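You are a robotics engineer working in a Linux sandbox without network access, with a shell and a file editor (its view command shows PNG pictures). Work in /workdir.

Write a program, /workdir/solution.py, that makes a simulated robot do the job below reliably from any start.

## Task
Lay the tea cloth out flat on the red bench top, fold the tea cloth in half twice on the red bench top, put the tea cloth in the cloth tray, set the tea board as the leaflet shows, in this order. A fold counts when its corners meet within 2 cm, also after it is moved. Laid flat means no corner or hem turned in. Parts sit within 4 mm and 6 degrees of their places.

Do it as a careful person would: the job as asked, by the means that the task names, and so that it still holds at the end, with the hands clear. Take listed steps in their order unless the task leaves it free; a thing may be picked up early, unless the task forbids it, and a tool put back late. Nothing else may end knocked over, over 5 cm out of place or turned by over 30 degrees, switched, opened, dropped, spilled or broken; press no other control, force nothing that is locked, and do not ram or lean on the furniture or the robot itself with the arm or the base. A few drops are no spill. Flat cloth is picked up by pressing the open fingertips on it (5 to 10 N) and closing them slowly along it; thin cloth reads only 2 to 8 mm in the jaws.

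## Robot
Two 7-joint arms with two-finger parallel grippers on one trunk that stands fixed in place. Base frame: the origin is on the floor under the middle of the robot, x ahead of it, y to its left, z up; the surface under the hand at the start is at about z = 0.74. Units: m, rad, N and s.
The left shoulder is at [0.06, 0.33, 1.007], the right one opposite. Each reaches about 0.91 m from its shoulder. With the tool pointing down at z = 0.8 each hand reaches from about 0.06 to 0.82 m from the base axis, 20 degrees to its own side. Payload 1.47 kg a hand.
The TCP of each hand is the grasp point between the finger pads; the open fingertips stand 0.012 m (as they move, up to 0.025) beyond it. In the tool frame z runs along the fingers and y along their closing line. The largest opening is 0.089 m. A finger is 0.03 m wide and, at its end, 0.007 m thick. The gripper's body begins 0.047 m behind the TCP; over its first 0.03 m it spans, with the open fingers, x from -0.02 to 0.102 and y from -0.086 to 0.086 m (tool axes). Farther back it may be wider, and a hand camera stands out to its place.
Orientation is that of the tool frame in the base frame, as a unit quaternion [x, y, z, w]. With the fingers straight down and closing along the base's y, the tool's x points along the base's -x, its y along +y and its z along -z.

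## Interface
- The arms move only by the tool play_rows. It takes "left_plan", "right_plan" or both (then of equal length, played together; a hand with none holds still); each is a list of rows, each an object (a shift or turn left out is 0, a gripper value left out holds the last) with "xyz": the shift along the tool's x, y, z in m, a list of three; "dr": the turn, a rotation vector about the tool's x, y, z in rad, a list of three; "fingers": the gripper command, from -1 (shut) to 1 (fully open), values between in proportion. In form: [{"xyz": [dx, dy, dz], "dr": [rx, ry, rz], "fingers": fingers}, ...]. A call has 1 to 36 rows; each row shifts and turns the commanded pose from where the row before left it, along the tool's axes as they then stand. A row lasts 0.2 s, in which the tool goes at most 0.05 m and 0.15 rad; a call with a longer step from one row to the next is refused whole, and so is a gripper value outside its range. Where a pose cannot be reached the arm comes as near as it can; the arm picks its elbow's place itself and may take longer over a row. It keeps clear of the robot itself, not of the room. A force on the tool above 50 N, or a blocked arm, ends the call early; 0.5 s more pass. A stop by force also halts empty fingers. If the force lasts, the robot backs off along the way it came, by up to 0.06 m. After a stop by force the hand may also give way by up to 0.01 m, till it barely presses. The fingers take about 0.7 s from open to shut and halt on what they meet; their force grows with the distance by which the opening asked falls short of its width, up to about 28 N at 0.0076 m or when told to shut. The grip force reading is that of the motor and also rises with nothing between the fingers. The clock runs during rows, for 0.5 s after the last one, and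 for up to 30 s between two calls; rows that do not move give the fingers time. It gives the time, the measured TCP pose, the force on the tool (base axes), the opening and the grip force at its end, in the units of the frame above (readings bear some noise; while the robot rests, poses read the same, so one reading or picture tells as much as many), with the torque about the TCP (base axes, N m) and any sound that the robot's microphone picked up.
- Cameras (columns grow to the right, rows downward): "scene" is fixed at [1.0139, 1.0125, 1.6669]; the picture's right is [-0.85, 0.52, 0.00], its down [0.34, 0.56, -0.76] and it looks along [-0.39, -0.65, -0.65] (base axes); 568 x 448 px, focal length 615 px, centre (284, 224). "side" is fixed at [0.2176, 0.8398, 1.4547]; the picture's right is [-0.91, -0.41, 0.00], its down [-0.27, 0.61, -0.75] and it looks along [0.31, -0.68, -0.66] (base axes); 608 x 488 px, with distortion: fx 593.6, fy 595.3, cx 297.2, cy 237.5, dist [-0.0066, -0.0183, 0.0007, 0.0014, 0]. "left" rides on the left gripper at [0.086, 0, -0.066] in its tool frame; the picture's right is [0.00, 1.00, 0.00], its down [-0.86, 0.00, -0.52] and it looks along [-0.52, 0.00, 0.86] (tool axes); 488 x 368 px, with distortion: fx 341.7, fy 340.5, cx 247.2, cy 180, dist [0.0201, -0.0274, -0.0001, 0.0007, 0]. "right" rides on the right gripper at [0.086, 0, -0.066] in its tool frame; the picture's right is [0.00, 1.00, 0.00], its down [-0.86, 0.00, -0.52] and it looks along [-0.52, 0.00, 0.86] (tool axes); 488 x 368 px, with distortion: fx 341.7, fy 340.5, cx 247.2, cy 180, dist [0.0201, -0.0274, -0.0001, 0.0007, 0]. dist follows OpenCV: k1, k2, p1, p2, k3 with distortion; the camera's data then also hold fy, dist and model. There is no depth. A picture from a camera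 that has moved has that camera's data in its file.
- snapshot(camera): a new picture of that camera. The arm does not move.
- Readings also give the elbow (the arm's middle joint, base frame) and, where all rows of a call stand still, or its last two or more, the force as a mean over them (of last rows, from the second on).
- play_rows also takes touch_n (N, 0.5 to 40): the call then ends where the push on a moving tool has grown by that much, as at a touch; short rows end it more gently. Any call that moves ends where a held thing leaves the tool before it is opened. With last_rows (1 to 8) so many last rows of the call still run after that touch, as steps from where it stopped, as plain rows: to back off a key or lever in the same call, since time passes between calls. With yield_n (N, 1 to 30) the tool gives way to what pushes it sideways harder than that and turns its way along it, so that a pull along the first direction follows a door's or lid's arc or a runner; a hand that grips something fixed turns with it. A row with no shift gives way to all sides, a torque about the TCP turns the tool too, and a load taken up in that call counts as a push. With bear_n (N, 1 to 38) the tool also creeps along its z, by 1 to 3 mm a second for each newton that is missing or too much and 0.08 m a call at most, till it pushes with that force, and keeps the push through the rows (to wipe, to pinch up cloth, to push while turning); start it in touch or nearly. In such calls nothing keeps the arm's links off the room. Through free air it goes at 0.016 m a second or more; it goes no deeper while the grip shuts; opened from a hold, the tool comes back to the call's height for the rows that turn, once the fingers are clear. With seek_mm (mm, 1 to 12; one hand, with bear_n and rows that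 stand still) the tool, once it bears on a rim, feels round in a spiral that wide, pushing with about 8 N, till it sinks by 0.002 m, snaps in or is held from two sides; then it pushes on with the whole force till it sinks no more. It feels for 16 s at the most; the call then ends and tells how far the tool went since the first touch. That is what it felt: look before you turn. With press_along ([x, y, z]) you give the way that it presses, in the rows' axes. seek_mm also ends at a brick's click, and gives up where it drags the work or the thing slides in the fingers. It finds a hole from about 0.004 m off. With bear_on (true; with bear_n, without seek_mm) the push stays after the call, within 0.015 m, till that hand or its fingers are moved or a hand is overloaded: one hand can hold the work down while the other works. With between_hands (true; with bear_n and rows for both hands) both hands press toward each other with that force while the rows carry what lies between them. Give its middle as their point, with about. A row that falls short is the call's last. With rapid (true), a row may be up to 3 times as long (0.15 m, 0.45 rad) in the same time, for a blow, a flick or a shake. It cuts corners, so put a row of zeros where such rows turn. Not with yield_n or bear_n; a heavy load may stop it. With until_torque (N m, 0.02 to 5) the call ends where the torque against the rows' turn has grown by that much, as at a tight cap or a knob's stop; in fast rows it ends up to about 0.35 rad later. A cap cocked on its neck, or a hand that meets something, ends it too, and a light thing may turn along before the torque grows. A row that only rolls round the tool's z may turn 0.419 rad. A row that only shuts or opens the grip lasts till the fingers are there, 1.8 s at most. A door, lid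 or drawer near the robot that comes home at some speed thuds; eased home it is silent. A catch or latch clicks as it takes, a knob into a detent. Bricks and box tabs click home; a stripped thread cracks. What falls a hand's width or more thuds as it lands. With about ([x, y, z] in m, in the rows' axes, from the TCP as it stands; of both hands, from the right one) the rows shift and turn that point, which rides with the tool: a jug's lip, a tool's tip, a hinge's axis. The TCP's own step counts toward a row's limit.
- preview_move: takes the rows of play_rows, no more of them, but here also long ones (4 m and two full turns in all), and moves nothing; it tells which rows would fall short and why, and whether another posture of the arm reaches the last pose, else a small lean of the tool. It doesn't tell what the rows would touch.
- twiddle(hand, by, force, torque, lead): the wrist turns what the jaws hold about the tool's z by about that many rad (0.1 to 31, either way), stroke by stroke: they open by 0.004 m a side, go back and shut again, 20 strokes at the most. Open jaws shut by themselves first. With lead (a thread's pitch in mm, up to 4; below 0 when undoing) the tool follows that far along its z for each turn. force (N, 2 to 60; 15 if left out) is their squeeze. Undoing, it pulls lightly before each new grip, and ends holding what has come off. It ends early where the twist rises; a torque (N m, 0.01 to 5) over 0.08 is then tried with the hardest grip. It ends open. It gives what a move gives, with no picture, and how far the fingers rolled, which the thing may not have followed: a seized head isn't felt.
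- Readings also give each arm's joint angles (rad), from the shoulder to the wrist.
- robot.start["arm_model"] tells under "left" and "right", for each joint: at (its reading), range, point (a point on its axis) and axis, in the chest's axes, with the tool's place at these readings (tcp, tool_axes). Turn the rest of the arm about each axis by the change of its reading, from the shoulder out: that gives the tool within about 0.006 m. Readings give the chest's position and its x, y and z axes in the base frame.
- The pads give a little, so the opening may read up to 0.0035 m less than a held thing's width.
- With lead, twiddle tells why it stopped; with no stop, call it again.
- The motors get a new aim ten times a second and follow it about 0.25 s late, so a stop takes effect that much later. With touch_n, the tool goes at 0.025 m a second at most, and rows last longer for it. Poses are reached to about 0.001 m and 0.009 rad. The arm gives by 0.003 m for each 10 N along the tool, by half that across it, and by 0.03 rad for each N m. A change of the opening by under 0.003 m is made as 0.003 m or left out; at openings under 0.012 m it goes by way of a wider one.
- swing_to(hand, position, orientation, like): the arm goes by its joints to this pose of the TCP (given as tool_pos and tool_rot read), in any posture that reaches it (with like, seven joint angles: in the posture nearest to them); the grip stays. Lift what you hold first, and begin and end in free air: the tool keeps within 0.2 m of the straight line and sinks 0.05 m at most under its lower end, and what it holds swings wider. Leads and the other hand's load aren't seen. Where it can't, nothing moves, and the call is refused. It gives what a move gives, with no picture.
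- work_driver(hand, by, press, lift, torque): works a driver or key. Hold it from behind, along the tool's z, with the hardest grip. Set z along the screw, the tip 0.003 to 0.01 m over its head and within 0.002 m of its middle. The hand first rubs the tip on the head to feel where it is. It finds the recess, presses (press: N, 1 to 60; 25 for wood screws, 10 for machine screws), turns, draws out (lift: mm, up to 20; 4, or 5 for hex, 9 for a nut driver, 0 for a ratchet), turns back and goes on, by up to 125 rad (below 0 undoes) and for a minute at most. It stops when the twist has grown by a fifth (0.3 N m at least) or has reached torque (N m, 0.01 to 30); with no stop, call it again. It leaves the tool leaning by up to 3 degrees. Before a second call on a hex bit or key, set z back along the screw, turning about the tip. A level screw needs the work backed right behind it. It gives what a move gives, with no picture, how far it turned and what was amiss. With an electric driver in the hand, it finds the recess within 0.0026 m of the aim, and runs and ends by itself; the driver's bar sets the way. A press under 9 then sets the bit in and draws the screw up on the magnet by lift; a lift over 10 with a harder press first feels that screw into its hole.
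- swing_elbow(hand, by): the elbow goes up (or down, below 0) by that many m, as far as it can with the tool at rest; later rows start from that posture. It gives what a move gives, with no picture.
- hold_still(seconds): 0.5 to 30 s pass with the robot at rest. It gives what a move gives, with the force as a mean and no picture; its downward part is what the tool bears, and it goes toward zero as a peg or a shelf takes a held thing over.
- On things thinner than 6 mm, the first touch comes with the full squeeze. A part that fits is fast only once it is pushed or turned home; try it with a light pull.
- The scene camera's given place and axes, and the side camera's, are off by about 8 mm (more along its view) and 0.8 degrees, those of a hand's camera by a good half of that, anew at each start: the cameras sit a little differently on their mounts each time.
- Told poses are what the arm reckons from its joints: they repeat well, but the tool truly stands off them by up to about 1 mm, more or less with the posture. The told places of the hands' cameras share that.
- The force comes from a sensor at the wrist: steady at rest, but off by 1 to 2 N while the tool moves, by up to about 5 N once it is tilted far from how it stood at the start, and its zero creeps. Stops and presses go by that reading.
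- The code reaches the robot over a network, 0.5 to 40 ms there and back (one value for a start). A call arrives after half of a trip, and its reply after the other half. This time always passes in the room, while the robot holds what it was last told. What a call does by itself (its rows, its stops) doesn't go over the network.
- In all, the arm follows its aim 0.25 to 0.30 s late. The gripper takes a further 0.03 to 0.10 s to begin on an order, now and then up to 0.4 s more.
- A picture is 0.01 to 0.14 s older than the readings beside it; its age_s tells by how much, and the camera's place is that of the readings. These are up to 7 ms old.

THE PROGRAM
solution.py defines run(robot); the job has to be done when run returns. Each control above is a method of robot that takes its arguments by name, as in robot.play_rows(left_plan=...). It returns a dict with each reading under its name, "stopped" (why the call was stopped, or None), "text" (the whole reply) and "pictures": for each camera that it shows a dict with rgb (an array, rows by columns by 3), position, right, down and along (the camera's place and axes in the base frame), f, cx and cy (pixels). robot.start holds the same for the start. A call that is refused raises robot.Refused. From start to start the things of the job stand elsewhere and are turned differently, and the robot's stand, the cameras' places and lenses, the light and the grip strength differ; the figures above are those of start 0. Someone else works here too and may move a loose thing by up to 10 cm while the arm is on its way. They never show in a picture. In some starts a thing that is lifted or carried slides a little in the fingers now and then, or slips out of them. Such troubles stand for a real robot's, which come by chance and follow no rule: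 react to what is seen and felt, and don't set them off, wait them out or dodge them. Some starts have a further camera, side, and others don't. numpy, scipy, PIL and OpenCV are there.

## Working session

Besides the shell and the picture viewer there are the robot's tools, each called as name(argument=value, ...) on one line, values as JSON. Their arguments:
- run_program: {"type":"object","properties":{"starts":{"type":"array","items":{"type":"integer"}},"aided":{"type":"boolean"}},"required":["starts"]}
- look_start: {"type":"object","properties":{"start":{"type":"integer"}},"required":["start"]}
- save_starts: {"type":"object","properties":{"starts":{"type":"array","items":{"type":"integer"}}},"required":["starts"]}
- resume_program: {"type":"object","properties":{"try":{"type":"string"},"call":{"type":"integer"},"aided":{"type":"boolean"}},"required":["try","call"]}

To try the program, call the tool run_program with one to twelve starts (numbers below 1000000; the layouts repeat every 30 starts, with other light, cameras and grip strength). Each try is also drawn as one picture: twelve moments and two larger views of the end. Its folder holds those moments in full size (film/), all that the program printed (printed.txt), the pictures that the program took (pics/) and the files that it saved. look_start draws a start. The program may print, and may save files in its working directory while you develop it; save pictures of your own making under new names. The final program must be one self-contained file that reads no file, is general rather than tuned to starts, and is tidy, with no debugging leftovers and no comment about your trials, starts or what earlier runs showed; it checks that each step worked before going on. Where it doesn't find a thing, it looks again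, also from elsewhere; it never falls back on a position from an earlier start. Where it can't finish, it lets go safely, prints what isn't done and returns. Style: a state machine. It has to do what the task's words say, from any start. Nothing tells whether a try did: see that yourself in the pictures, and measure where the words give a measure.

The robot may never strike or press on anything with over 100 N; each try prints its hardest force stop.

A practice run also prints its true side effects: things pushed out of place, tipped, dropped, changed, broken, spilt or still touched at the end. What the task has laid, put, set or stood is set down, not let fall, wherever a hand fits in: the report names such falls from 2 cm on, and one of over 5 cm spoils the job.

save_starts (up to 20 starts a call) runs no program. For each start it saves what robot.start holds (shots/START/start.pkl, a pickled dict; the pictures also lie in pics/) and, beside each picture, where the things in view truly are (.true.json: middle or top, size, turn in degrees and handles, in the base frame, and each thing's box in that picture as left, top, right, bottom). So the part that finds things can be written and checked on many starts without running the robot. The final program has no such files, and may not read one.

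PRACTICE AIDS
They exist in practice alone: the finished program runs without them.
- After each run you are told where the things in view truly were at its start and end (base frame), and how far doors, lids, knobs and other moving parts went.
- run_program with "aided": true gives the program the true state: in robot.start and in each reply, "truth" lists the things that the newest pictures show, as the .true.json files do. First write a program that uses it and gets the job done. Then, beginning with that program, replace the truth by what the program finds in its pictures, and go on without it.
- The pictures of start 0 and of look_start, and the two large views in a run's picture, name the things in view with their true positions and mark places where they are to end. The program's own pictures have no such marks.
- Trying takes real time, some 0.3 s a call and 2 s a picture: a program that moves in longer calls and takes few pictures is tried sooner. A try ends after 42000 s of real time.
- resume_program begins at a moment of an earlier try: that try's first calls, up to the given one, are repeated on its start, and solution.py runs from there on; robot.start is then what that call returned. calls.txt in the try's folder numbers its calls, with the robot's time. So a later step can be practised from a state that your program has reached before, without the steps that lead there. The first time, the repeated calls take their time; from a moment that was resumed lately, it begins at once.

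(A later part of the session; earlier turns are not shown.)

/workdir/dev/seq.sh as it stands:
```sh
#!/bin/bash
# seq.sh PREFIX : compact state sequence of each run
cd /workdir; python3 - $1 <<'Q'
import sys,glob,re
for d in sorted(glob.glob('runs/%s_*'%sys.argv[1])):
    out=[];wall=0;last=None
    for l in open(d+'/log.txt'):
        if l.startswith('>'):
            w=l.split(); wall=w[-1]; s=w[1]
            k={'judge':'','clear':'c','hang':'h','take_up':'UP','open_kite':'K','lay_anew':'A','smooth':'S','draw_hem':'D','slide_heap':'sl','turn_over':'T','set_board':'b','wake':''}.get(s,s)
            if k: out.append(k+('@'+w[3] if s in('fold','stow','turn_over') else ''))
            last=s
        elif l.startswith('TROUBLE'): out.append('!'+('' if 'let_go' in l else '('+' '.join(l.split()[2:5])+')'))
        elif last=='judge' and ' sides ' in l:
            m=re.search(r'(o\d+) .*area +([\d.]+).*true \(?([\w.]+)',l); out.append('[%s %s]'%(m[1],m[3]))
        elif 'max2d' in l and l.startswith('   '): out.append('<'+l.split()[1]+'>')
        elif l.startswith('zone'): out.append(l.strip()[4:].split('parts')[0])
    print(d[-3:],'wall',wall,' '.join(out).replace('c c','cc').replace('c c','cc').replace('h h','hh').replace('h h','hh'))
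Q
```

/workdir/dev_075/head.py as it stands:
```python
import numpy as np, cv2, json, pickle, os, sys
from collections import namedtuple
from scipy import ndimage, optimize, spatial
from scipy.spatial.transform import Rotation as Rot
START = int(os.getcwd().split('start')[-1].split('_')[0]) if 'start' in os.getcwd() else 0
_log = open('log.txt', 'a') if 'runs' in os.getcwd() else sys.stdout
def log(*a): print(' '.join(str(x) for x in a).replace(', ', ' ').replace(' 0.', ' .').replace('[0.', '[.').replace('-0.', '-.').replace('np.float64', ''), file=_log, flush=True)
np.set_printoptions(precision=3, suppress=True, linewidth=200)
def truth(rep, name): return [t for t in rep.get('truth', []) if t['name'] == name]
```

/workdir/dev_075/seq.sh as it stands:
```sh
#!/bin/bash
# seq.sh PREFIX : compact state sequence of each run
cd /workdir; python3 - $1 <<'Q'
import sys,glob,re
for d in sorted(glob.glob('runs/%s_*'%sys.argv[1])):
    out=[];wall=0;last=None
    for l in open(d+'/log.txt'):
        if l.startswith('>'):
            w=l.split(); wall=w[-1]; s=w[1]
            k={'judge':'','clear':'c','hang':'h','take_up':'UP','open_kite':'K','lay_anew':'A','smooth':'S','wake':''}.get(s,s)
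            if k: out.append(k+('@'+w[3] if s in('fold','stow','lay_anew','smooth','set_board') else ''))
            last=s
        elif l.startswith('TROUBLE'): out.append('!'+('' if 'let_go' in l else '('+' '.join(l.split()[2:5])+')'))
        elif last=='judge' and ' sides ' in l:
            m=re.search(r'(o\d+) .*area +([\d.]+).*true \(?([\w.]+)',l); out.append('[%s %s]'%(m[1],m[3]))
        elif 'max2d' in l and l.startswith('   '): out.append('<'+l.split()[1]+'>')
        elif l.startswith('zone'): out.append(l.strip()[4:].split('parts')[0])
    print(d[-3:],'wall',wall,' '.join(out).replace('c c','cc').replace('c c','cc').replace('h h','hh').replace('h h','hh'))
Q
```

```bash
cd /workdir; dev/seq.sh 083
```

```text
241 wall 3720  [.48 .  ] near .275 far .795  cccccccc [o1 0.24] sl [o2 0.27] D [o3 0.43] A [o4 0.41] A [o5 0.42] D [o6 0.53] A [o7 0.85] D [o8 0.72] D [o9 0.72] UP hh K K [o13 0.51] sl [o14 0.51] A [o15 0.74] A [o16 0.85] S [o17 0.96] fold@476 <15> stow@518 <15> judge_tray <10> survey
242 wall 3754  [.485 .   ] near .17 far .745  cccccc shift_heap survey cc [o2 0.17] sl [o3 0.18] D !(move was stopped:) ! [o4 0.31] A [o5 0.4] A [o6 0.34] D [o7 0.47] A [o8 0.46] D [o9 0.5] D [o10 0.5] UP hhh !(tip of the) [o11 0.24] sl [o12 0.25] D [o13 0.29] A [o14 0.39] A [o15 0.39] D [o16 0.39] A [o17 0.41] D [o18 0.41] D [o19 0.4] UP hh
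245 wall 3035  [.48 .  ] near .27 far .785  ccccccccc [o1 0.3] sl [o2 0.32] D [o3 0.46] A [o4 0.77] D [o5 0.66] A [o6 0.86] S [o7 0.95] S [o8 0.95] S [o9 0.98] S [o10 0.96] D [o11 0.66] A [o12 0.85] S [o13 0.95] S [o14 0.99] S [o15 0.95] S [o16 0.97] D [o17 0.89] UP hh K K
247 wall 2243  [ .52  -.015] near .32 far .77  cccccccc [o1 0.22] sl [o2 0.27] D [o3 0.44] A [o4 0.8] S [o5 0.92] S [o6 0.93] S [o7 0.93] S [o8 0.94] A [o9 0.93] S [o10 0.92] S [o11 0.97] S [o12 0.94] S [o13 0.93] A [o14 0.89] S [o15 0.96] S [o16 0.92] S [o17 0.95] S [o18 0.95] D [o19 0.83] D
250 wall 2431  [.48  .015] near .23 far .7  cccccccc [o1 0.28] sl [o2 0.31] D [o3 0.45] A [o4 0.55] A [o5 0.82] A [o6 0.77] D [o7 0.87] S [o8 0.96] S [o9 0.99] fold@300 <4> stow@344 <4> judge_tray <23> survey b b b b b !(lid is not) survey b !(lid is not) survey b !(lid is not) survey b !(lid is not) survey b
251 wall 4001  [ .525 -.05 ] near .325 far .8049999999999999  ccccccc shift_heap survey c [o2 0.16] D [o3 0.27] D [o4 0.41] D [o5 0.44] A [o6 0.42] D [o7 0.44] A [o8 0.43] UP hhhh K K !(move was stopped:) [o11 0.33] D [o12 0.44] A [o13 0.92] S [o14 0.97] fold@499 <39> stow@541 <39> judge_tray <43> survey
252 wall 3812  [.48 .02] near .275 far .7  ccccccc shift_heap survey cc [o2 0.22] D [o3 0.42] D [o4 0.45] D [o5 0.53] A [o6 0.79] S [o7 0.81] D !(left hand fell) [o8 0.72] A [o9 0.71] UP hh K K K K !(cloth does not) [o16 0.34] A [o17 0.36] sl [o18 0.39] D [o19 0.48] A [o20 0.44] A
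255 wall 2232  [.39  .035] near .175 far .615  cccc !(move was stopped:) survey cccccc [o1 0.19] sl [o2 0.24] D [o3 0.46] A [o4 0.87] A [o5 0.86] S [o6 0.97] S [o7 0.96] S [o8 1.0] fold@340 <12> stow@382 <12> judge_tray <19> survey b b b b b b !(lid is not) survey b !(lid is not) survey
259 wall 2327  [.52 .  ] near .32 far .89  ccccccc !(grip on the) survey cc shift_heap !(move was stopped:) survey c [o2 0.22] sl [o3 0.24] D !(left hand fell) ! [o4 0.32] D [o5 0.4] D [o6 0.47] A !(move was stopped:) ! [o7 0.88] S [o8 0.92] S [o9 0.88] S [o10 0.89] A [o11 0.9] S [o12 0.87] S [o13 0.89] S [o14 0.89] D !(move was stopped:) ! [o15 0.74] A [o16 0.84] S
261 wall 1957  [ .465 -.01 ] near .23 far .78  cccccc [o1 0.27] sl [o2 0.33] D [o3 0.48] A [o4 0.92] S [o5 0.98] fold@197 <14> stow@241 <14> judge_tray <17> survey b b b b b b b b b b b b b
263 wall 3419  [ .455 -.045] near .22 far .675  cccc !(grip on the) survey ccc shift_heap survey cc [o2 0.19] D [o3 0.3] A [o4 0.42] A [o5 0.51] A [o6 0.49] D [o7 0.49] D [o8 0.49] D [o9 0.49] UP hhh K K [o13 0.48] sl [o14 0.49] D [o15 0.49] A [o16 0.83] S [o17 0.88] S [o18 0.88] S
269 wall 4069  [ .47  -.125] near .27 far .79  cccccc [o1 0.25] D [o2 0.38] A [o3 0.7] A [o4 0.78] A [o5 0.75] D [o6 0.72] D [o7 0.71] D [o8 0.72] UP hh K !(call was refused:) [o9 0.23] sl [o10 0.26] A [o11 0.25] A [o12 0.26] D [o13 0.31] A [o14 0.55] D [o15 0.55] D [o16 0.55] D [o17 0.55] UP hhh K K K
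```

```bash
cd /workdir; cat dev/head.py dev/m_geo.py dev/m_arm.py dev/m_view.py
```

```text
import numpy as np, cv2, json, pickle, os, sys
from collections import Counter, namedtuple
from contextlib import contextmanager, suppress
from itertools import chain, permutations
from scipy import ndimage, optimize, spatial
from scipy.spatial.transform import Rotation as Rot
START = int(os.getcwd().split('start')[-1].split('_')[0]) if 'start' in os.getcwd() else 0
_log = open('log.txt', 'a') if 'runs' in os.getcwd() else sys.stdout
def log(*a): print(' '.join(str(x) for x in a).replace(', ', ' ').replace(' 0.', ' .').replace('[0.', '[.').replace('-0.', '-.').replace('np.float64', ''), file=_log, flush=True)
np.set_printoptions(precision=3, suppress=True, linewidth=200)
def truth(rep, name): return [t for t in rep.get('truth', []) if t['name'] == name]
PI = np.pi
HANDS = ("left", "right")
OTHER = {"left": "right", "right": "left"}
SIDE = {"left": 1.0, "right": -1.0}
SHOULDER = {"left": np.array([0.06, 0.33, 1.007]), "right": np.array([0.06, -0.33, 1.007])}
BENCH_Z = 0.74
OPEN = 0.089
UPPER_ARM, FOREARM = 0.298, 0.351
CAMERA_AT = np.array([0.086, 0.0, -0.066])
CAMERA_AXES = np.array([[0, 1, 0], [-0.855, 0, -0.518], [-0.518, 0, 0.855]]).T
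CAMERA_TILT = 0.545
HAND_BALLS = np.array([  # x, y, z in the tool frame and radius
    [0, 0, 0.005, 0.022], [0, 0.03, -0.055, 0.04], [0, -0.03, -0.055, 0.04], [0, 0, -0.11, 0.058],
    [-0.03, 0, -0.11, 0.035], [0.088, 0, -0.072, 0.03], [0, 0, -0.18, 0.05], [0, 0, -0.25, 0.06]])


class Trouble(Exception):
    """A step did not come out as it should."""


def wrap(angle):
    return (angle + PI) % (2 * PI) - PI


def norm(v):
    return np.linalg.norm(v, axis=-1)


def unit(v):
    return np.asarray(v, float) / max(norm(v), 1e-12)


def heading(angle):
    return np.array([np.cos(angle), np.sin(angle)])


def angle_of(v):
    return float(np.arctan2(v[1], v[0]))


def across(v):
    return np.array([-v[1], v[0]])


def turned(v, angle):
    return np.asarray(v, float) @ np.array([heading(angle), across(heading(angle))])


def above(xy, height):
    return np.array([xy[0], xy[1], BENCH_Z + height])


def tip_length(width):
    """How far the fingertips stand beyond the TCP at an opening."""
    return np.sqrt(0.055 ** 2 - (width / 2 - 0.009) ** 2) - 0.030


def finger_command(width):
    return float(np.clip(2 * width / OPEN - 1, -1, 1))


# A pose is [x, y, z, yaw, lean x, lean y]. The hand's camera looks along the yaw, the
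# jaws close across it, and the lean is the way in which the fingers tip from straight down.

def rotation(pose):
    lean = Rot.from_rotvec([pose[5], -pose[4], 0]).as_matrix()
    return lean @ Rot.from_euler("z", pose[3]).as_matrix() @ np.diag([-1.0, 1.0, -1.0])


def easy_yaw(hand, point):
    """The yaw at which the last joint stands in the middle of its range."""
    return angle_of(point[:2] - SHOULDER[hand][:2]) + PI


def twist(hand, point, yaw):
    return wrap(yaw - easy_yaw(hand, point))


def flange_of(hand, pose):
    """Where the last joint is, seen from the shoulder."""
    return pose[:3] - 0.2467 * rotation(pose)[:, 2] - SHOULDER[hand]


def wrist_distance(hand, pose):
    z, flange = rotation(pose)[:, 2], flange_of(hand, pose)
    return norm(flange - 0.076 * unit(flange - z * (flange @ z)))


def reach(hand, xy):
    return norm(np.asarray(xy)[..., :2] - SHOULDER[hand][:2])


def pose_at(hand, point, yaw, lean=(0, 0), beyond=0.0):
    """The pose with the spot `beyond` the TCP at a point, leaning outward if the reach needs it."""
    point = np.asarray(point, float)
    outward = unit(point[:2] - SHOULDER[hand][:2])
    for extra in np.arange(0, 0.9, 0.01):
        pose = np.r_[point, yaw, np.add(lean, extra * outward)]
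        pose[:3] -= beyond * rotation(pose)[:, 2]
        if wrist_distance(hand, pose) < 0.636:
            break
    return pose


def view_pose(target, distance, yaw, tilt=CAMERA_TILT, hand=None):
    """The pose that aims a hand's camera at a target. The full tilt looks straight down; with
    the hand named, it looks as much aslant as keeps the wrist in reach and away from the shoulder."""
    outward = unit(target[:2] - SHOULDER[hand][:2]) if hand else 0
    for extra in sorted(np.arange(-0.6, 0.9, 0.02), key=abs):
        pose = np.r_[0, 0, 0, yaw, extra * outward - tilt * heading(yaw)]
        pose[:3] = target - rotation(pose) @ (CAMERA_AT + distance * CAMERA_AXES[:, 2])
        if not hand or wrist_distance(hand, pose) < 0.63 and norm(flange_of(hand, pose)[:2]) > 0.28:
            break
    return pose


def hand_shape(width):
    """Balls that cover the hand at an opening: x, y, z in the tool frame and radius."""
    finger = [(x, y, z, radius) for x in (-0.01, 0, 0.01)
              for y, z, radius in ((0.0035, tip_length(width) - 0.004, 0.005), (0.005, 0.003, 0.006), (0.009, -0.018, 0.009))]
    finger += [(0, 0.018, -0.042, 0.017), (0, 0.02, -0.065, 0.022)]
    return np.array([(x, side * (width / 2 + y), z, radius) for x, y, z, radius in finger for side in (-1, 1)]
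                    + [(0, 0, -0.085, 0.038), (0.05, 0, -0.073, 0.025), (0.085, 0, -0.073, 0.026), (0, 0, -0.13, 0.06), (0, 0, -0.2, 0.06)])


def placed(poses, shape):
    return np.array([pose[:3] + shape[:, :3] @ rotation(pose).T for pose in poses])


def arm_balls(hand, pose, elbow=None):
    """The centres and radii of balls that cover an arm. An elbow that isn't given points upward."""
    R, shoulder = rotation(pose), SHOULDER[hand]
    centres = pose[:3] + HAND_BALLS[:, :3] @ R.T
    inward = unit(shoulder - centres[-1])
    wrist = centres[-1] + 0.076 * unit(inward - R[:, 2] * (inward @ R[:, 2]))
    if elbow is None:
        way, length = unit(wrist - shoulder), norm(wrist - shoulder)
        along = np.clip((UPPER_ARM ** 2 - FOREARM ** 2 + length ** 2) / (2 * length), -UPPER_ARM, UPPER_ARM)
        elbow = shoulder + along * way + np.sqrt(UPPER_ARM ** 2 - along ** 2) * unit([0, 0, 1] - way * way[2])
    links = np.vstack([np.linspace(wrist, elbow, 7), np.linspace(elbow, shoulder, 5)[1:]])
    return np.vstack([centres, links]), np.r_[HAND_BALLS[:, 3], np.full(len(links), 0.062)]


def arm_gap(poses):
    """The room between the two arms."""
    (a, ra), (b, rb) = (arm_balls(hand, poses[hand]) for hand in HANDS)
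    return (norm(a[:, None] - b[None]) - ra[:, None] - rb[None]).min()
HOME = {"left": np.array([0.44, 0.45, 1.1, PI, 0, 0]), "right": np.array([0.44, -0.27, 1.1, PI, 0, 0])}


class Arms:
    """Moves both arms through lists of poses and keeps the last readings."""

    def __init__(self, robot):
        self.robot = robot
        self.last = robot.start
        self.mounts = {hand: np.zeros(6) for hand in HANDS}
        self.rest = {"left": pose_at("left", [0.42, 0.58, 1.08], PI), "right": pose_at("right", [0.42, -0.35, 1.08], PI)}

    def pose(self, hand):
        R = Rot.from_quat(self.last[hand + "_tool_rot"]).as_matrix()
        lean = unit(R[:2, 2]) * np.arctan2(norm(R[:2, 2]), -R[2, 2])
        level = Rot.from_rotvec([lean[1], -lean[0], 0]).as_matrix().T @ R
        return np.r_[self.last[hand + "_tool_pos"], angle_of(-level[:, 0]), lean]

    def width(self, hand):
        return self.last[hand + "_width"]

    def tip(self, hand):
        pose = self.pose(hand)
        return pose[:3] + tip_length(self.width(hand)) * rotation(pose)[:, 2]

    def call(self, control, **arguments):
        try:
            self.last = control(**arguments)
        except self.robot.Refused as refusal:
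            raise Trouble("a call was refused: %s" % refusal) from None
        return self.last["stopped"]

    def play(self, plans, **options):
        return self.call(self.robot.play_rows, **{hand + "_plan": rows for hand, rows in plans.items()}, **options)

    def rows(self, ways, step, turn):
        tracks = {}
        for hand, way in ways.items():
            track = np.vstack([self.pose(hand), way])
            track[:, 3] = [easy_yaw(hand, p) + twist(hand, p, p[3]) for p in track]
            tracks[hand] = track
        legs = np.diff(np.array(list(tracks.values())), axis=1)
        counts = np.ceil(np.maximum(norm(legs[..., :3]) / step, norm(legs[..., 3:]) / turn).max(0) + 1e-6).astype(int)
        plans = {}
        for hand, track in tracks.items():
            poses = np.vstack([track[:1]] + [np.linspace(track[i], track[i + 1], n + 1)[1:] for i, n in enumerate(counts)])
            turns = [rotation(p) for p in poses]
            plans[hand] = [{"xyz": (turns[i].T @ (poses[i + 1, :3] - poses[i, :3])).tolist(),
                            "dr": Rot.from_matrix(turns[i].T @ turns[i + 1]).as_rotvec().tolist()}
                           for i in range(len(poses) - 1)]
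        return plans

    def move(self, ways, step=0.045, turn=0.13, width=None, **options):
        """Takes each hand through its poses. Returns why it stopped if options allow a stop."""
        ways = {hand: np.array([pose_at(hand, p[:3], p[3], p[4:]) for p in np.atleast_2d(way)]) for hand, way in ways.items()}
        if step <= 0.005:
            self.wait(0.5)
        plans = self.rows(ways, step, turn)
        if width is not None:
            for rows in plans.values():
                rows[0]["fingers"] = finger_command(width)
        for first in range(0, len(next(iter(plans.values()))), 36):
            stopped = self.play({hand: rows[first:first + 36] for hand, rows in plans.items()}, **options)
            if stopped and options:
                return stopped
            if stopped:
                raise Trouble("a move was stopped: " + str(stopped))
        for hand, way in ways.items():
            if norm(self.pose(hand)[:3] - way[-1, :3]) > 0.015:
                log("SHORT", hand, way[-1], self.pose(hand), self.last[hand + "_joint angles"])
                raise Trouble("the %s hand fell short" % hand)
        return None

    def shift(self, hands, by, **options):
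        return self.move({hand: self.pose(hand) + np.r_[by, 0, 0, 0] for hand in hands}, **options)

    def nudge(self, steps, **options):
        """Shifts each hand by its steps from where it was last told to be, as while it presses on something."""
        return self.play({hand: [{"xyz": (rotation(self.pose(hand)).T @ step).tolist()} for step in own]
                          for hand, own in steps.items()}, **options)

    def grip(self, hands, width):
        self.play({hand: [{"fingers": finger_command(width)}] for hand in hands})

    def wait(self, seconds):
        self.call(self.robot.hold_still, seconds=seconds)

    def swing(self, hand, pose):
        """Goes to a pose by the joints, into the posture with the elbow up and the wrist untwisted."""
        bearing = easy_yaw(hand, pose) - PI
        like = [-SIDE[hand] * bearing, -0.3, 0, 2.0, 0, 1.4, 0]
        self.call(self.robot.swing_to, hand=hand, position=pose[:3].tolist(), like=like,
                  orientation=Rot.from_matrix(rotation(pose)).as_quat().tolist())

    def askew(self, hand, most=0.5):
        """Whether an elbow has wandered aside."""
        return abs(self.last[hand + "_joint angles"][2]) > most or self.last[hand + "_elbow"][2] < SHOULDER[hand][2] + 0.1 / most

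    def park(self, hands):
        """Takes hands that are in free air to their places of rest, and brings back their elbows."""
        if any(norm(self.pose(hand)[:3] - self.rest[hand][:3]) > 0.01 for hand in hands):
            self.move({hand: self.rest[hand] for hand in hands})
        for hand in hands:
            if self.askew(hand, 0.9) and arm_gap({hand: HOME[hand], OTHER[hand]: self.pose(OTHER[hand])}) > 0.1:
                dbg(log, "straighten via home", hand, np.array(self.last[hand + "_joint angles"][:3]))
                self.move({hand: HOME[hand]})
                self.swing(hand, HOME[hand])
                self.move({hand: self.rest[hand]})
            elif self.askew(hand):
                dbg(log, "straighten", hand, np.array(self.last[hand + "_joint angles"][:3]))
                self.swing(hand, self.rest[hand])

    def untangle(self):
        """Frees arms that have run into each other or to the end of a joint."""
        for hand in 2 * HANDS:
            with suppress(Trouble):
                self.shift([hand], [0, 0, 0.05], step=0.02, rapid=False)
            with suppress(Trouble):
                self.shift([hand], 0.1 * unit(HOME[hand][:3] - self.pose(hand)[:3]), step=0.02, rapid=False)
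        for hand in 2 * HANDS:
            with suppress(Trouble):
                self.swing(hand, HOME[hand])

    def view(self, hand, settle=0.5):
        self.wait(settle)
        self.shot = self.robot.snapshot(camera=hand)
        view = View(self.shot["pictures"][hand], self.width(hand), self.mounts[hand])
        view.hide(*arm_balls(OTHER[hand], self.pose(OTHER[hand]), np.array(self.last[OTHER[hand] + "_elbow"])))
        return view
class View:
    """One picture of a hand's camera, with its geometry."""

    def __init__(self, picture, width, mount=np.zeros(6)):
        self.rgb = picture["rgb"]
        self.told = np.array(picture["position"], float), np.array([picture["right"], picture["down"], picture["along"]], float).T
        self.seat(mount)
        self.K = np.array([[picture["f"], 0, picture["cx"]], [0, picture.get("fy", picture["f"]), picture["cy"]], [0, 0, 1.0]])
        self.dist = np.array(picture.get("dist", np.zeros(5)), float)
        self.clear = np.full(self.rgb.shape[:2], 255, np.uint8)
        end = tip_length(width) + 0.003
        for side in (-1, 1):
            box = [[x, side * (width / 2 + y), z] for x in (-0.018, 0.018)
                   for y, z in ((-0.003, end), (0.011, end), (-0.003, -0.05), (0.034, -0.05))]
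            outline = self.pixels((np.array(box) - CAMERA_AT) @ CAMERA_AXES)
            cv2.fillConvexPoly(self.clear, cv2.convexHull(outline.astype(np.int32)), 0)

    def tints(self):
        """Green over red, blue over green, and brightness, as logarithms less those of the bench."""
        level = np.log(cv2.GaussianBlur(self.rgb.astype(np.float32), (0, 0), 0.8) + 6)
        layers = level[..., 1] - level[..., 0], level[..., 2] - level[..., 1], level.mean(-1)
        seen = self.clear > 0
        bench = seen & (layers[0] < np.percentile(layers[0][seen], 10) + 0.15)
        return np.dstack([layer - np.median(layer[bench]) for layer in layers])

    def seat(self, mount):
        """Corrects the told place of the camera by a shift and a turn in its own axes."""
        eye, axes = self.told
        self.eye, self.axes = eye + axes @ mount[:3], axes @ Rot.from_rotvec(mount[3:]).as_matrix()
        return self

    def hide(self, centres, radii):
        """Marks what lies behind these balls as not shown."""
        seen = (centres - self.eye) @ self.axes
        for spot, pixel, radius in zip(seen, self.pixels(seen), radii):
            if spot[2] > 0.03 and norm(spot[:2]) < 1.1 * spot[2] + radius:
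                size = self.K[0, 0] * radius * norm(spot) / spot[2] ** 2
                cv2.circle(self.clear, tuple(int(v) for v in pixel), int(size), 0, -1)

    def pixels(self, seen):
        depth = np.maximum(seen[..., 2], 1e-3)
        x, y = seen[..., 0] / depth, seen[..., 1] / depth
        r = np.minimum(x * x + y * y, 1.2)
        k1, k2, p1, p2, k3 = self.dist
        gain = 1 + r * (k1 + r * (k2 + r * k3))
        u = x * gain + 2 * p1 * x * y + p2 * (r + 2 * x * x)
        v = y * gain + p1 * (r + 2 * y * y) + 2 * p2 * x * y
        return np.stack([self.K[0, 0] * u + self.K[0, 2], self.K[1, 1] * v + self.K[1, 2]], -1)

    def project(self, points):
        return self.pixels((np.asarray(points, float) - self.eye) @ self.axes)

    def ground(self, pixels, z):
        """Where the rays through the pixels meet the level z."""
        pixels = np.asarray(pixels, float)
        flat = cv2.undistortPoints(pixels.reshape(-1, 1, 2), self.K, self.dist).reshape(-1, 2)
        rays = np.c_[flat, np.ones(len(flat))] @ self.axes.T
        return (self.eye + rays * ((z - self.eye[2]) / rays[:, 2])[:, None]).reshape(pixels.shape[:-1] + (3,))

    def plan(self, grid, z, image=None):
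        """The picture drawn onto a level grid, and which cells it shows."""
        pixels = self.project(np.dstack([grid.points(), np.full(grid.shape, z)])).astype(np.float32)
        return (cv2.remap(self.rgb if image is None else image, pixels, None, cv2.INTER_LINEAR),
                cv2.remap(self.clear, pixels, None, cv2.INTER_NEAREST) > 0)


class Grid:
    """Square cells over a part of the bench; rows run along x and columns along y."""

    def __init__(self, low, high, cell):
        self.low, self.cell = np.asarray(low, float), cell
        self.shape = tuple(np.ceil((np.asarray(high) - self.low) / cell).astype(int))

    def points(self):
        return self.low + self.cell * np.moveaxis(np.indices(self.shape), 0, -1)

    def polygon(self, corners):
        index = np.rint(16 * (np.asarray(corners)[:, ::-1] - self.low[::-1]) / self.cell).astype(np.int32)
        return cv2.fillPoly(np.zeros(self.shape, np.uint8), [index], 1, shift=4) > 0

    def sample(self, image, points, outside=0.0):
        index = (np.asarray(points, float)[..., :2] - self.low) / self.cell
        values = ndimage.map_coordinates(image, index.reshape(-1, 2).T, output=np.float32, order=1, cval=outside)
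        return values.reshape(index.shape[:-1])


def largest(mask):
    labels, count = ndimage.label(mask)
    return labels == 1 + np.argmax(np.bincount(labels.ravel())[1:]) if count else mask


def falls(profiles, offsets):
    """The offset at which each profile falls most steeply."""
    slope = -np.gradient(profiles, axis=1)
    weights = np.maximum(slope - 0.6 * slope.max(1, keepdims=True), 0) + 1e-9
    return (weights * offsets).sum(1) / weights.sum(1)


def lookup(image, pixels):
    index = np.moveaxis(np.rint(pixels).astype(int), -1, 0)
    return image[index[1].clip(0, image.shape[0] - 1), index[0].clip(0, image.shape[1] - 1)]
```

```bash
cd /workdir; sed -n 1,400p dev/m_cloth.py
```

```text
CLOTH_SIDE = 0.295
SHUT_TIP = tip_length(0.003)
PLEAT = 0.055
HEM_INSET = 0.014
BLUNT = 0.0105


def tips_at(hand, xy, height, yaw, lean=(0, 0)):
    """The pose with the shut fingertips at a height over a place of the bench."""
    return pose_at(hand, above(xy, height), yaw, lean, beyond=SHUT_TIP)


def outline_of(mask, grid):
    """The edge of a region, anticlockwise, as points 2 mm apart."""
    found = cv2.findContours(mask.astype(np.uint8), cv2.RETR_EXTERNAL, cv2.CHAIN_APPROX_NONE)[0]
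    edge = max(found, key=len)[:, 0, ::-1].astype(float)
    edge = grid.low + grid.cell * ndimage.gaussian_filter1d(edge, 1.5, axis=0, mode="wrap")
    edge = np.vstack([edge, edge[:1]])
    run = np.r_[0, np.cumsum(norm(np.diff(edge, axis=0)))]
    even = np.arange(0, run[-1], 0.002)
    edge = np.c_[np.interp(even, run, edge[:, 0]), np.interp(even, run, edge[:, 1])]
    return edge if cv2.contourArea(edge.astype(np.float32), True) > 0 else edge[::-1]


def fit_line(points):
    way = np.linalg.svd(points - points.mean(0), full_matrices=False)[2][0]
    return points.mean(0), way * np.sign(way @ (points[-1] - points[0]) + 1e-12)


def crossing(first, second):
    (p, e), (q, f) = first, second
    return p + e * np.linalg.solve(np.c_[e, -f], q - p)[0]


Hem = namedtuple("Hem", "way length")
Corner = namedtuple("Corner", "at hems skew index")


def corners_of(edge):
    """The corners of an outline, with the straight edges that leave them."""
    ahead, behind = np.roll(edge, -9, 0) - edge, np.roll(edge, 9, 0) - edge
    bend = np.arctan2(ahead[:, 0] * behind[:, 1] - ahead[:, 1] * behind[:, 0], (ahead * behind).sum(1)) % (2 * PI)
    corners = []
    for i in np.flatnonzero((bend == ndimage.minimum_filter1d(bend, 15, mode="wrap")) & (bend < 2.3)):
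        lines, hems = [], []
        for way in (1, -1):
            points = edge[(i + way * np.arange(160)) % len(edge)]
            count = 10
            while count < 159:
                sag = (points[3:count + 1] - points[3]) @ across(unit(points[count + 1] - points[3]))
                if abs(sag).max() > 0.003 + 0.00005 * count:
                    break
                count += 1
            lines.append(fit_line(points[3:min(count, 36)]))
            hems.append(Hem(lines[-1][1], count * 0.002))
        angle = np.arccos(np.clip(hems[0].way @ hems[1].way, -1, 1))
        if 0.5 < angle < 2.3:
            tip = crossing(*lines)
            corners.append(Corner(tip if norm(tip - edge[i]) < 0.008 else edge[i], hems, abs(angle - PI / 2), i))
    return corners


def quad_of(edge):
    """The four corners that the straight sides of a roughly rectangular outline make."""
    box = cv2.boxPoints(cv2.minAreaRect((edge * 1000).astype(np.float32))) / 1000
    lines = []
    for p, q in zip(box, np.roll(box, -1, 0)):
        along, off = (edge - p) @ unit(q - p) / norm(q - p), abs((edge - p) @ across(unit(q - p)))
        points = edge[(along > 0.1) & (along < 0.9) & (off < 0.03)]
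        lines.append(fit_line(points if len(points) >= 10 else np.array([p, q])))
    return np.array([crossing(lines[i - 1], lines[i]) for i in range(4)])


class Sight:
    """The cloth as it lies in a picture."""

    def __init__(self, view, grid, allowed, level):
        image, shown = view.plan(grid, BENCH_Z + level, view.tints())
        mask = shown & allowed & (image[..., 0] > 0.3) & (image[..., 1] > -0.17) & (image[..., 2] > -0.9)
        mask = ndimage.binary_opening(ndimage.binary_closing(mask, iterations=2))
        mask = largest(ndimage.binary_fill_holes(mask))
        self.area = mask.sum() * grid.cell ** 2
        if self.area < 0.004:
            raise Trouble("the cloth is not in view")
        self.edge = outline_of(mask, grid)
        self.centre = grid.points()[mask].mean(0)
        depth = ndimage.distance_transform_edt(mask)
        self.core = grid.points()[depth > 0.8 * depth.max()]
        room = ndimage.distance_transform_edt(shown & allowed) * grid.cell
        self.corners = [c for c in corners_of(self.edge) if grid.sample(room, c.at) > 0.004]
        self.quad = quad_of(self.edge)
        self.sides = norm(self.quad - np.roll(self.quad, 1, 0))
        self.middles = (self.quad + np.roll(self.quad, 1, 0)) / 2
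        self.tips, self.cuts = map(np.array, zip(*[self.corner_near(i) for i in range(4)]))

    def corner_near(self, i):
        """Where the hems at a corner of the quad meet, and how far short of that the cloth ends."""
        corner = self.quad[i]
        out = unit(unit(corner - self.quad[i - 1]) + unit(corner - self.quad[i - 3]))
        at = np.argmax(self.edge @ out)
        lines = [fit_line(self.edge[(at + way * np.arange(14, 34)) % len(self.edge)]) for way in (1, -1)]
        if abs(lines[0][1] @ lines[1][1]) > 0.6:
            return self.edge[at], 0.05
        tip = crossing(*lines)
        return tip, (tip - self.edge[at]) @ out

    def dent(self):
        """How far the outline falls back from the quad, away from its corners."""
        inward = np.array([(self.edge - p) @ across(unit(q - p)) for p, q in zip(self.quad, np.roll(self.quad, -1, 0))])
        return abs(inward).min(0)[norm(self.edge[:, None] - self.quad).min(1) > 0.02].max()

    def open_share(self):
        return self.area / CLOTH_SIDE ** 2

    def is_flat(self):
        return self.open_share() > 0.97 and self.sides.min() > 0.285 and self.cuts.max() < BLUNT and self.dent() < 0.008

    def is_stack(self):
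        return 0.12 < self.sides.min() and self.sides.max() < 0.175 and self.dent() < 0.02

    def best_hem(self):
        """The two corners that most likely end a whole hem, or None."""
        best = (-np.inf, None)
        for i, p in enumerate(self.corners):
            for q in self.corners[:i]:
                length, way = norm(q.at - p.at), unit(q.at - p.at)
                if 0.24 < length < 0.315 and min(max(h.way @ way for h in p.hems), max(-h.way @ way for h in q.hems)) > 0.9:
                    score = sum(min(h.length, 0.15) for h in p.hems + q.hems) - 0.5 * (p.skew + q.skew) - 8 * max(0.288 - length, 0)
                    best = max(best, (score, (p, q)), key=lambda option: option[0])
        return best[1]

    def corner_pairs(self):
        """Pairs of corners that a slack hem may join, the likelier ones first."""
        pairs = []
        for p, q in permutations(self.corners, 2):
            path = np.roll(self.edge, -p.index, 0)[:(q.index - p.index) % len(self.edge) + 1]
            if len(path) < 165 and norm(q.at - p.at) > 0.11:
                sag = (path - p.at) @ across(unit(q.at - p.at))
                pairs.append((max(p.skew, q.skew) - 30 * sag.max(), (p, q)))
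        return [pair for _, pair in sorted(pairs, key=lambda option: option[0])]


def side_bearing(hand):
    """The way in which a hand faces the cloth that hangs from the other."""
    return -SIDE[hand] * (PI / 2 - 0.2)


def hanging_mask(view):
    """The cloth that hangs into a picture taken from the side."""
    image = view.tints()
    mask = (image[..., 0] > 0.25) & (image[..., 1] > -0.15) & (view.clear > 0)
    return ndimage.binary_opening(ndimage.binary_closing(mask, iterations=2))


def hung_at(pose, offsets):
    """Where points of a hanging cloth are, given from the fingertips and turning with the hand."""
    return pose[:3] + SHUT_TIP * rotation(pose)[:, 2] + offsets @ Rot.from_euler("z", pose[3]).as_matrix().T


def tip_from_views(views, clear):
    """The low point of a hanging cloth at which most pictures show a tip before the clear bench."""
    cells = np.mgrid[-0.14:0.14:0.004, -0.14:0.14:0.004, 0.012:0.13:0.004].reshape(3, -1).T
    offsets = cells - [0, 0, hung_at(views[-1][1], np.zeros(3))[2] - BENCH_Z]
    votes = np.zeros(len(cells))
    for view, pose in views:
        mask = hanging_mask(view)
        under = cv2.dilate(np.roll(mask, 1, 0).astype(np.uint8), np.ones((10, 21), np.uint8), anchor=(10, 9))
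        tips = np.argwhere(mask & (under == 0))[:, ::-1]
        tips = tips[clear(view.ground(tips, BENCH_Z))] if len(tips) else tips
        pixels = view.project(hung_at(pose, offsets))
        if len(tips):
            votes += np.exp(-spatial.KDTree(tips).query(pixels, distance_upper_bound=30)[0] ** 2 / 200)
        votes -= np.minimum(lookup(ndimage.distance_transform_edt(~mask & (view.clear > 0)), pixels) / 20, 1) ** 2
    best = np.argmax(np.where(votes > 1.3, votes - 20 * cells[:, 2], -np.inf))
    dbg(log, "votes", votes[best], cells[best])
    return offsets[best] if votes[best] > 1.3 else None


def lay_track(length, drag):
    """How far a hand still has to go, and its height, as it lays down what hangs from it."""
    arc = [(1.0, 1.0, 1.0), (0.66, 0.79, 0.5), (0.24, 0.39, 0.3), (0.06, 0.16, 0.2)]
    return ([(length + drag + 0.025, length + 0.025)]
            + [(length * far + drag * share, length * high) for far, high, share in arc] + [(0, 0.01)])


class Cloth:
    """Looks at the cloth, pinches it and lets it go."""

    def __init__(self, arms, bench):
        self.arms, self.bench = arms, bench
        self.inward = {}

    def look(self, hand, at, distance=0.5, level=0.002, within=None):
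        grid = Grid(at - 0.3, at + 0.3, 0.0015)
        self.arms.move({hand: view_pose(above(at - [0.06 * distance, 0], 0), distance, PI, hand=hand)}, width=OPEN)
        view = self.arms.view(hand)
        sight = Sight(view, grid, within.distance(grid.points()) < 0.04 if within else self.bench.open_cells(grid), level)
        dbg(show_sight, self, view, sight, grid)
        return sight

    def retire(self, hands):
        self.arms.move({hand: [self.arms.pose(hand) + [0, 0, 0.08, 0, 0, 0], self.arms.rest[hand]] for hand in hands})
        self.arms.park(hands)

    def holds(self, hand):
        return 0.0006 < self.arms.width(hand) < 0.012

    def let_go(self):
        """Lays down whatever hangs from the hands, and takes them away."""
        arms, zone = self.arms, self.bench.zone
        holders = [hand for hand in HANDS if self.holds(hand) and arms.tip(hand)[2] > BENCH_Z + 0.04]
        away = [hand for hand in HANDS if hand not in holders and norm(arms.pose(hand)[:3] - arms.rest[hand][:3]) > 0.03]
        for hand in away:
            arms.grip([hand], np.clip(arms.width(hand) + 0.02, 0.05, OPEN))
        for hand in sorted(away, key=lambda hand: -arms.pose(hand)[0]):
            arms.shift([hand], [0, 0, max(BENCH_Z + 0.16 - arms.pose(hand)[2], 0)], step=0.02, rapid=False)
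            arms.move({hand: arms.rest[hand]}, rapid=False)
        if holders:
            arms.move({hand: [tips_at(hand, zone + [far, SIDE[hand] * 0.1], high, arms.pose(hand)[3])
                              for far, high in ((0.05, 0.3), (0.02, 0.15), (-0.1, 0.03))] for hand in holders}, step=0.03, rapid=False)
            arms.grip(holders, 0.05)
            arms.shift(holders, [0, 0, 0.05], step=0.02, rapid=False)
            self.retire(holders)

    def grip_yaw(self, hand, place, way, turn=None):
        """The yaw for jaws that close along a way; with a turn, they are to lay out the cloth afterwards."""
        ends = [] if turn is None else [self.bench.zone + [x, SIDE[hand] * 0.15] for x in (-0.15, 0.15)]
        changes = np.array([0] + [turn + easy_yaw(hand, place) - easy_yaw(hand, end) for end in ends])

        def cost(yaw):
            strain = abs(twist(hand, place, yaw) + changes).max()
            facing = heading(yaw + (turn or 0))
            distances, heights = self.bench.surroundings(place - 0.09 * heading(yaw))
            return (max(strain, 2.2) + 10 * max(strain - 2.8, 0) + max(facing[1] * SIDE[hand], 0) + 0.05 * facing[0]
                    + 100 * max(0.045 - distances[heights > 0.07].min(), 0))
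        return min((angle_of(way) + PI / 2, angle_of(way) - PI / 2), key=cost)

    def strain(self, places, yaws):
        """How hard it is for both hands to work at these places at once."""
        gap = min(arm_gap({hand: tips_at(hand, places[hand], z, yaws[hand]) for hand in HANDS}) for z in (0, 0.12))
        return 10 * sum(max(reach(hand, places[hand]) - 0.66, 0) for hand in HANDS) + 100 * max(0.01 - gap, 0)

    def pinch(self, grips, width, lead=1.0, lift=0.025):
        """Gathers a pleat. Each hand's grip is the place of its outer finger, the way to its inner
        finger and its yaw; with a lead of 1 the inner finger stays put, with 0 both move alike."""
        arms = self.arms
        ways = {}
        for hand, (place, inward, yaw) in grips.items():
            middle = place + inward * (width / 2 + 0.0035)
            ways[hand] = [pose_at(hand, above(middle, z), yaw, beyond=tip_length(width)) for z in (0.12, 0.035)]
        arms.move(ways, width=width)
        for hand in grips:
            arms.shift([hand], [0, 0, BENCH_Z - 0.008 - arms.tip(hand)[2]], step=0.005, touch_n=3)
        self.inward.update({hand: rotation(arms.pose(hand)).T @ np.r_[grips[hand][1], 0] for hand in grips})
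        self.slide_jaws(grips, np.r_[np.arange(width, 0.0125, -0.006), 0], lead, 9)
        arms.shift(grips, [0, 0, lift], step=0.0125)
        dbg(st, arms, "held", grips)
        if not all(self.holds(hand) for hand in grips):
            raise Trouble("the pinch holds no cloth")

    def slide_jaws(self, hands, widths, lead, force):
        plans = {hand: [{}, {}] + [{"fingers": finger_command(new), "xyz": (self.inward[hand] * lead * (old - new) / 2).tolist()}
                                   for old, new in zip(widths, widths[1:])] + [{}] for hand in hands}
        self.arms.play(plans, bear_n=force)

    def unpinch(self, hands, width=PLEAT, lead=1.0, floor=0.002):
        """Presses the pleats down and draws them out again."""
        arms = self.arms
        arms.move({hand: arms.pose(hand) + [0, 0, BENCH_Z + floor - arms.tip(hand)[2], 0, 0, 0] for hand in hands}, step=0.01)
        self.slide_jaws(hands, np.r_[0.003, np.arange(0.012, width + 0.008, 0.006)], lead, 6)
        arms.shift(hands, [0, 0, 0.04], step=0.02, rapid=False)

    def slip_off(self, hand, width, *then):
        """Opens a hand a little and draws it back along its fingers."""
        arms = self.arms
        arms.grip([hand], width)
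        pose = arms.pose(hand)
        arms.move({hand: [pose - np.r_[0.033 * rotation(pose)[:, 2], 0, 0, 0], *then]}, step=0.02)


class Spreader(Cloth):
    """Gets the cloth to lie flat."""

    def take_up(self, sight, turn):
        """Takes the cloth by the top of a heap, or else by a pleat, and lifts it. Returns the hand."""
        arms = self.arms
        place = sight.core[np.argmax(sight.core @ heading(turn))]
        hand = "left" if reach("left", place) < max(reach("right", place), 0.62) else "right"
        arms.move({OTHER[hand]: arms.rest[OTHER[hand]]})
        if sight.open_share() < 0.6:
            arms.move({hand: [tips_at(hand, place, z, PI) for z in (0.13, 0.075)]}, width=0.04)
            arms.move({hand: tips_at(hand, place, 0.02, PI)}, step=0.005, touch_n=2)
            arms.grip([hand], 0)
            dbg(st, arms, "ridge", [hand])
        if not self.holds(hand):
            self.pinch({hand: (place - [0, 0.03], heading(PI / 2), PI)}, 0.06, 0)
        arms.move({hand: [tips_at(hand, place, 0.42, PI), self.hang(hand, 0.42)]}, step=0.03)
        return hand

    def set_heap(self, hand, place):
        self.arms.move({hand: [tips_at(hand, place, z, PI) for z in (0.42, 0.04)]}, step=0.03)
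        self.arms.grip([hand], 0.05)
        self.arms.shift([hand], [0, 0, 0.05], step=0.02, rapid=False)
        self.retire([hand])

    def hang(self, holder, height, turn=0.0):
        """The pose in which a hand lets the cloth hang over the work place."""
        return tips_at(holder, self.bench.zone, height, easy_yaw(holder, self.bench.zone) + SIDE[holder] * turn)

    def hanging_tip(self, holder, height):
        """Turns the hanging cloth before the other hand's camera. Returns its lowest tip."""
        arms, viewer, zone = self.arms, OTHER[holder], self.bench.zone
        post = view_pose(above(zone, 0.1), 0.36, side_bearing(viewer), -0.55)
        plane = np.mgrid[-0.12:0.12:0.004, 0.004:0.1:0.004]
        plane = above(zone, 0) + plane[0, ..., None] * np.r_[across(heading(post[3])), 0] + plane[1, ..., None] * [0, 0, 1]
        for _ in range(5):
            arms.move({holder: self.hang(holder, height, 2.0), viewer: post})
            view = arms.view(viewer, 0.8)
            cloth = lookup(hanging_mask(view), view.project(plane))
            lowest = plane[cloth][:, 2].min() - BENCH_Z if cloth.sum() > 20 else 0.145
            height = float(np.clip(height + 0.055 - lowest, 0.16, 0.47))
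            if 0.006 < lowest < 0.1:
                break
        views = []
        for turn in np.linspace(2.0, -1.0, 6):
            arms.move({holder: self.hang(holder, height, turn)})
            views.append((arms.view(viewer, 0.6), arms.pose(holder)))
        tip = tip_from_views(views, lambda points: abs(points[:, :2] - zone).max(1) < 0.22)
        dbg(check_tip, self, views, tip)
        if tip is None:
            raise Trouble("no tip of the hanging cloth shows")
        return tip

    def take_tip(self, holder, tip):
        """The free hand takes a hanging tip from the side, and the holder lets go. Returns who holds."""
        arms, taker = self.arms, OTHER[holder]
        length = -tip[2]
        way = heading(side_bearing(taker))
        ahead = np.r_[way, 0]
        pose = min((self.hang(holder, length + 0.13, turn) for turn in np.linspace(-1.0, 2.2, 17)),
                   key=lambda pose: hung_at(pose, tip) @ ahead + 0.005 * heading(pose[3])[1] * SIDE[holder])
        aim = hung_at(pose, tip) + [0, 0, 0.012]

        def sideways(point):
            return pose_at(taker, point, angle_of(way), way * (PI / 2 - 0.3), beyond=0.008)

        arms.move({holder: pose, taker: sideways(aim - 0.15 * ahead + [0, 0, 0.04])})
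        arms.move({taker: sideways(aim - 0.06 * ahead)}, width=0.075)
        arms.move({taker: sideways(aim)}, step=0.02)
        arms.grip([taker], 0)
        dbg(st, arms, "air")
        if not self.holds(taker):
            arms.shift([taker], -0.15 * ahead + [0, 0, 0.04], width=OPEN)
            return holder
        span = max(0.75 * length, 0.1)
        arms.move({hand: tips_at(hand, self.bench.zone + [0, SIDE[hand] * span / 2], 0.4, -SIDE[hand] * PI / 2, [0, -SIDE[hand] * 0.45])
                   for hand in HANDS}, step=0.03)
        arms.grip([holder], OPEN)
        arms.shift([holder], [0, SIDE[holder] * 0.15, 0.03])
        return taker

    def look_past(self, holder):
        """Looks at the cloth with the free hand, and returns the corners that show."""
        corners = self.look(OTHER[holder], self.bench.zone - [0, SIDE[holder] * 0.03]).corners
        if not corners:
            raise Trouble("no corner of the cloth shows")
        return corners

    def hoist(self, holder):
        self.arms.move({holder: self.hang(holder, 0.44), OTHER[holder]: self.arms.rest[OTHER[holder]]})
        if self.arms.askew(holder):
            self.arms.swing(holder, self.hang(holder, 0.44))
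        if not self.holds(holder):
            raise Trouble("the cloth has left the hand")

    def lay_kite(self, holder, length, turn):
        """Lays down what hangs from one hand, so that its lowest corner trails flat. Returns that corner."""
        bench, side = self.bench, SIDE[holder]
        end = np.array([max(bench.zone[0] - 0.2, bench.near + 0.01), bench.zone[1] + side * 0.15])
        while reach(holder, end) < 0.29:
            end[0] += 0.005
        depth = min(bench.far - 0.04, bench.zone[0] + 0.2) - end[0]
        trail = heading(-side * max(np.arccos(min(depth / (length + 0.07), 1)), 0.5))
        poses = [tips_at(holder, end + trail * far, high, -side * (PI / 2 + turn)) for far, high in lay_track(length, 0.045)]
        self.hoist(holder)
        self.arms.move({holder: poses[0]})
        self.arms.move({holder: poses[1:]}, step=0.03)
        return max(self.look_past(holder), key=lambda corner: corner.at @ trail)

    def pinch_hem(self, hand, corner, hem, width, skip=0.0):
        """Pinches along a hem while the other hand holds the cloth."""
        way, other = corner.hems[hem].way, corner.hems[1 - hem].way
        place = corner.at + way * (0.008 + skip) + HEM_INSET * unit(other - way * (other @ way))
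        turn = wrap(PI / 2 - angle_of(SIDE[hand] * (place + way * width - self.arms.tip(OTHER[hand])[:2])))
        self.pinch({hand: (place, way, self.grip_yaw(hand, place, way, turn))}, width)

    def side_corner(self, holder):
        """The corner that lies a hem's length from a hand, and the number of that hem; or None."""
        held, found = self.arms.tip(holder)[:2], []
        for corner in self.look_past(holder):
```

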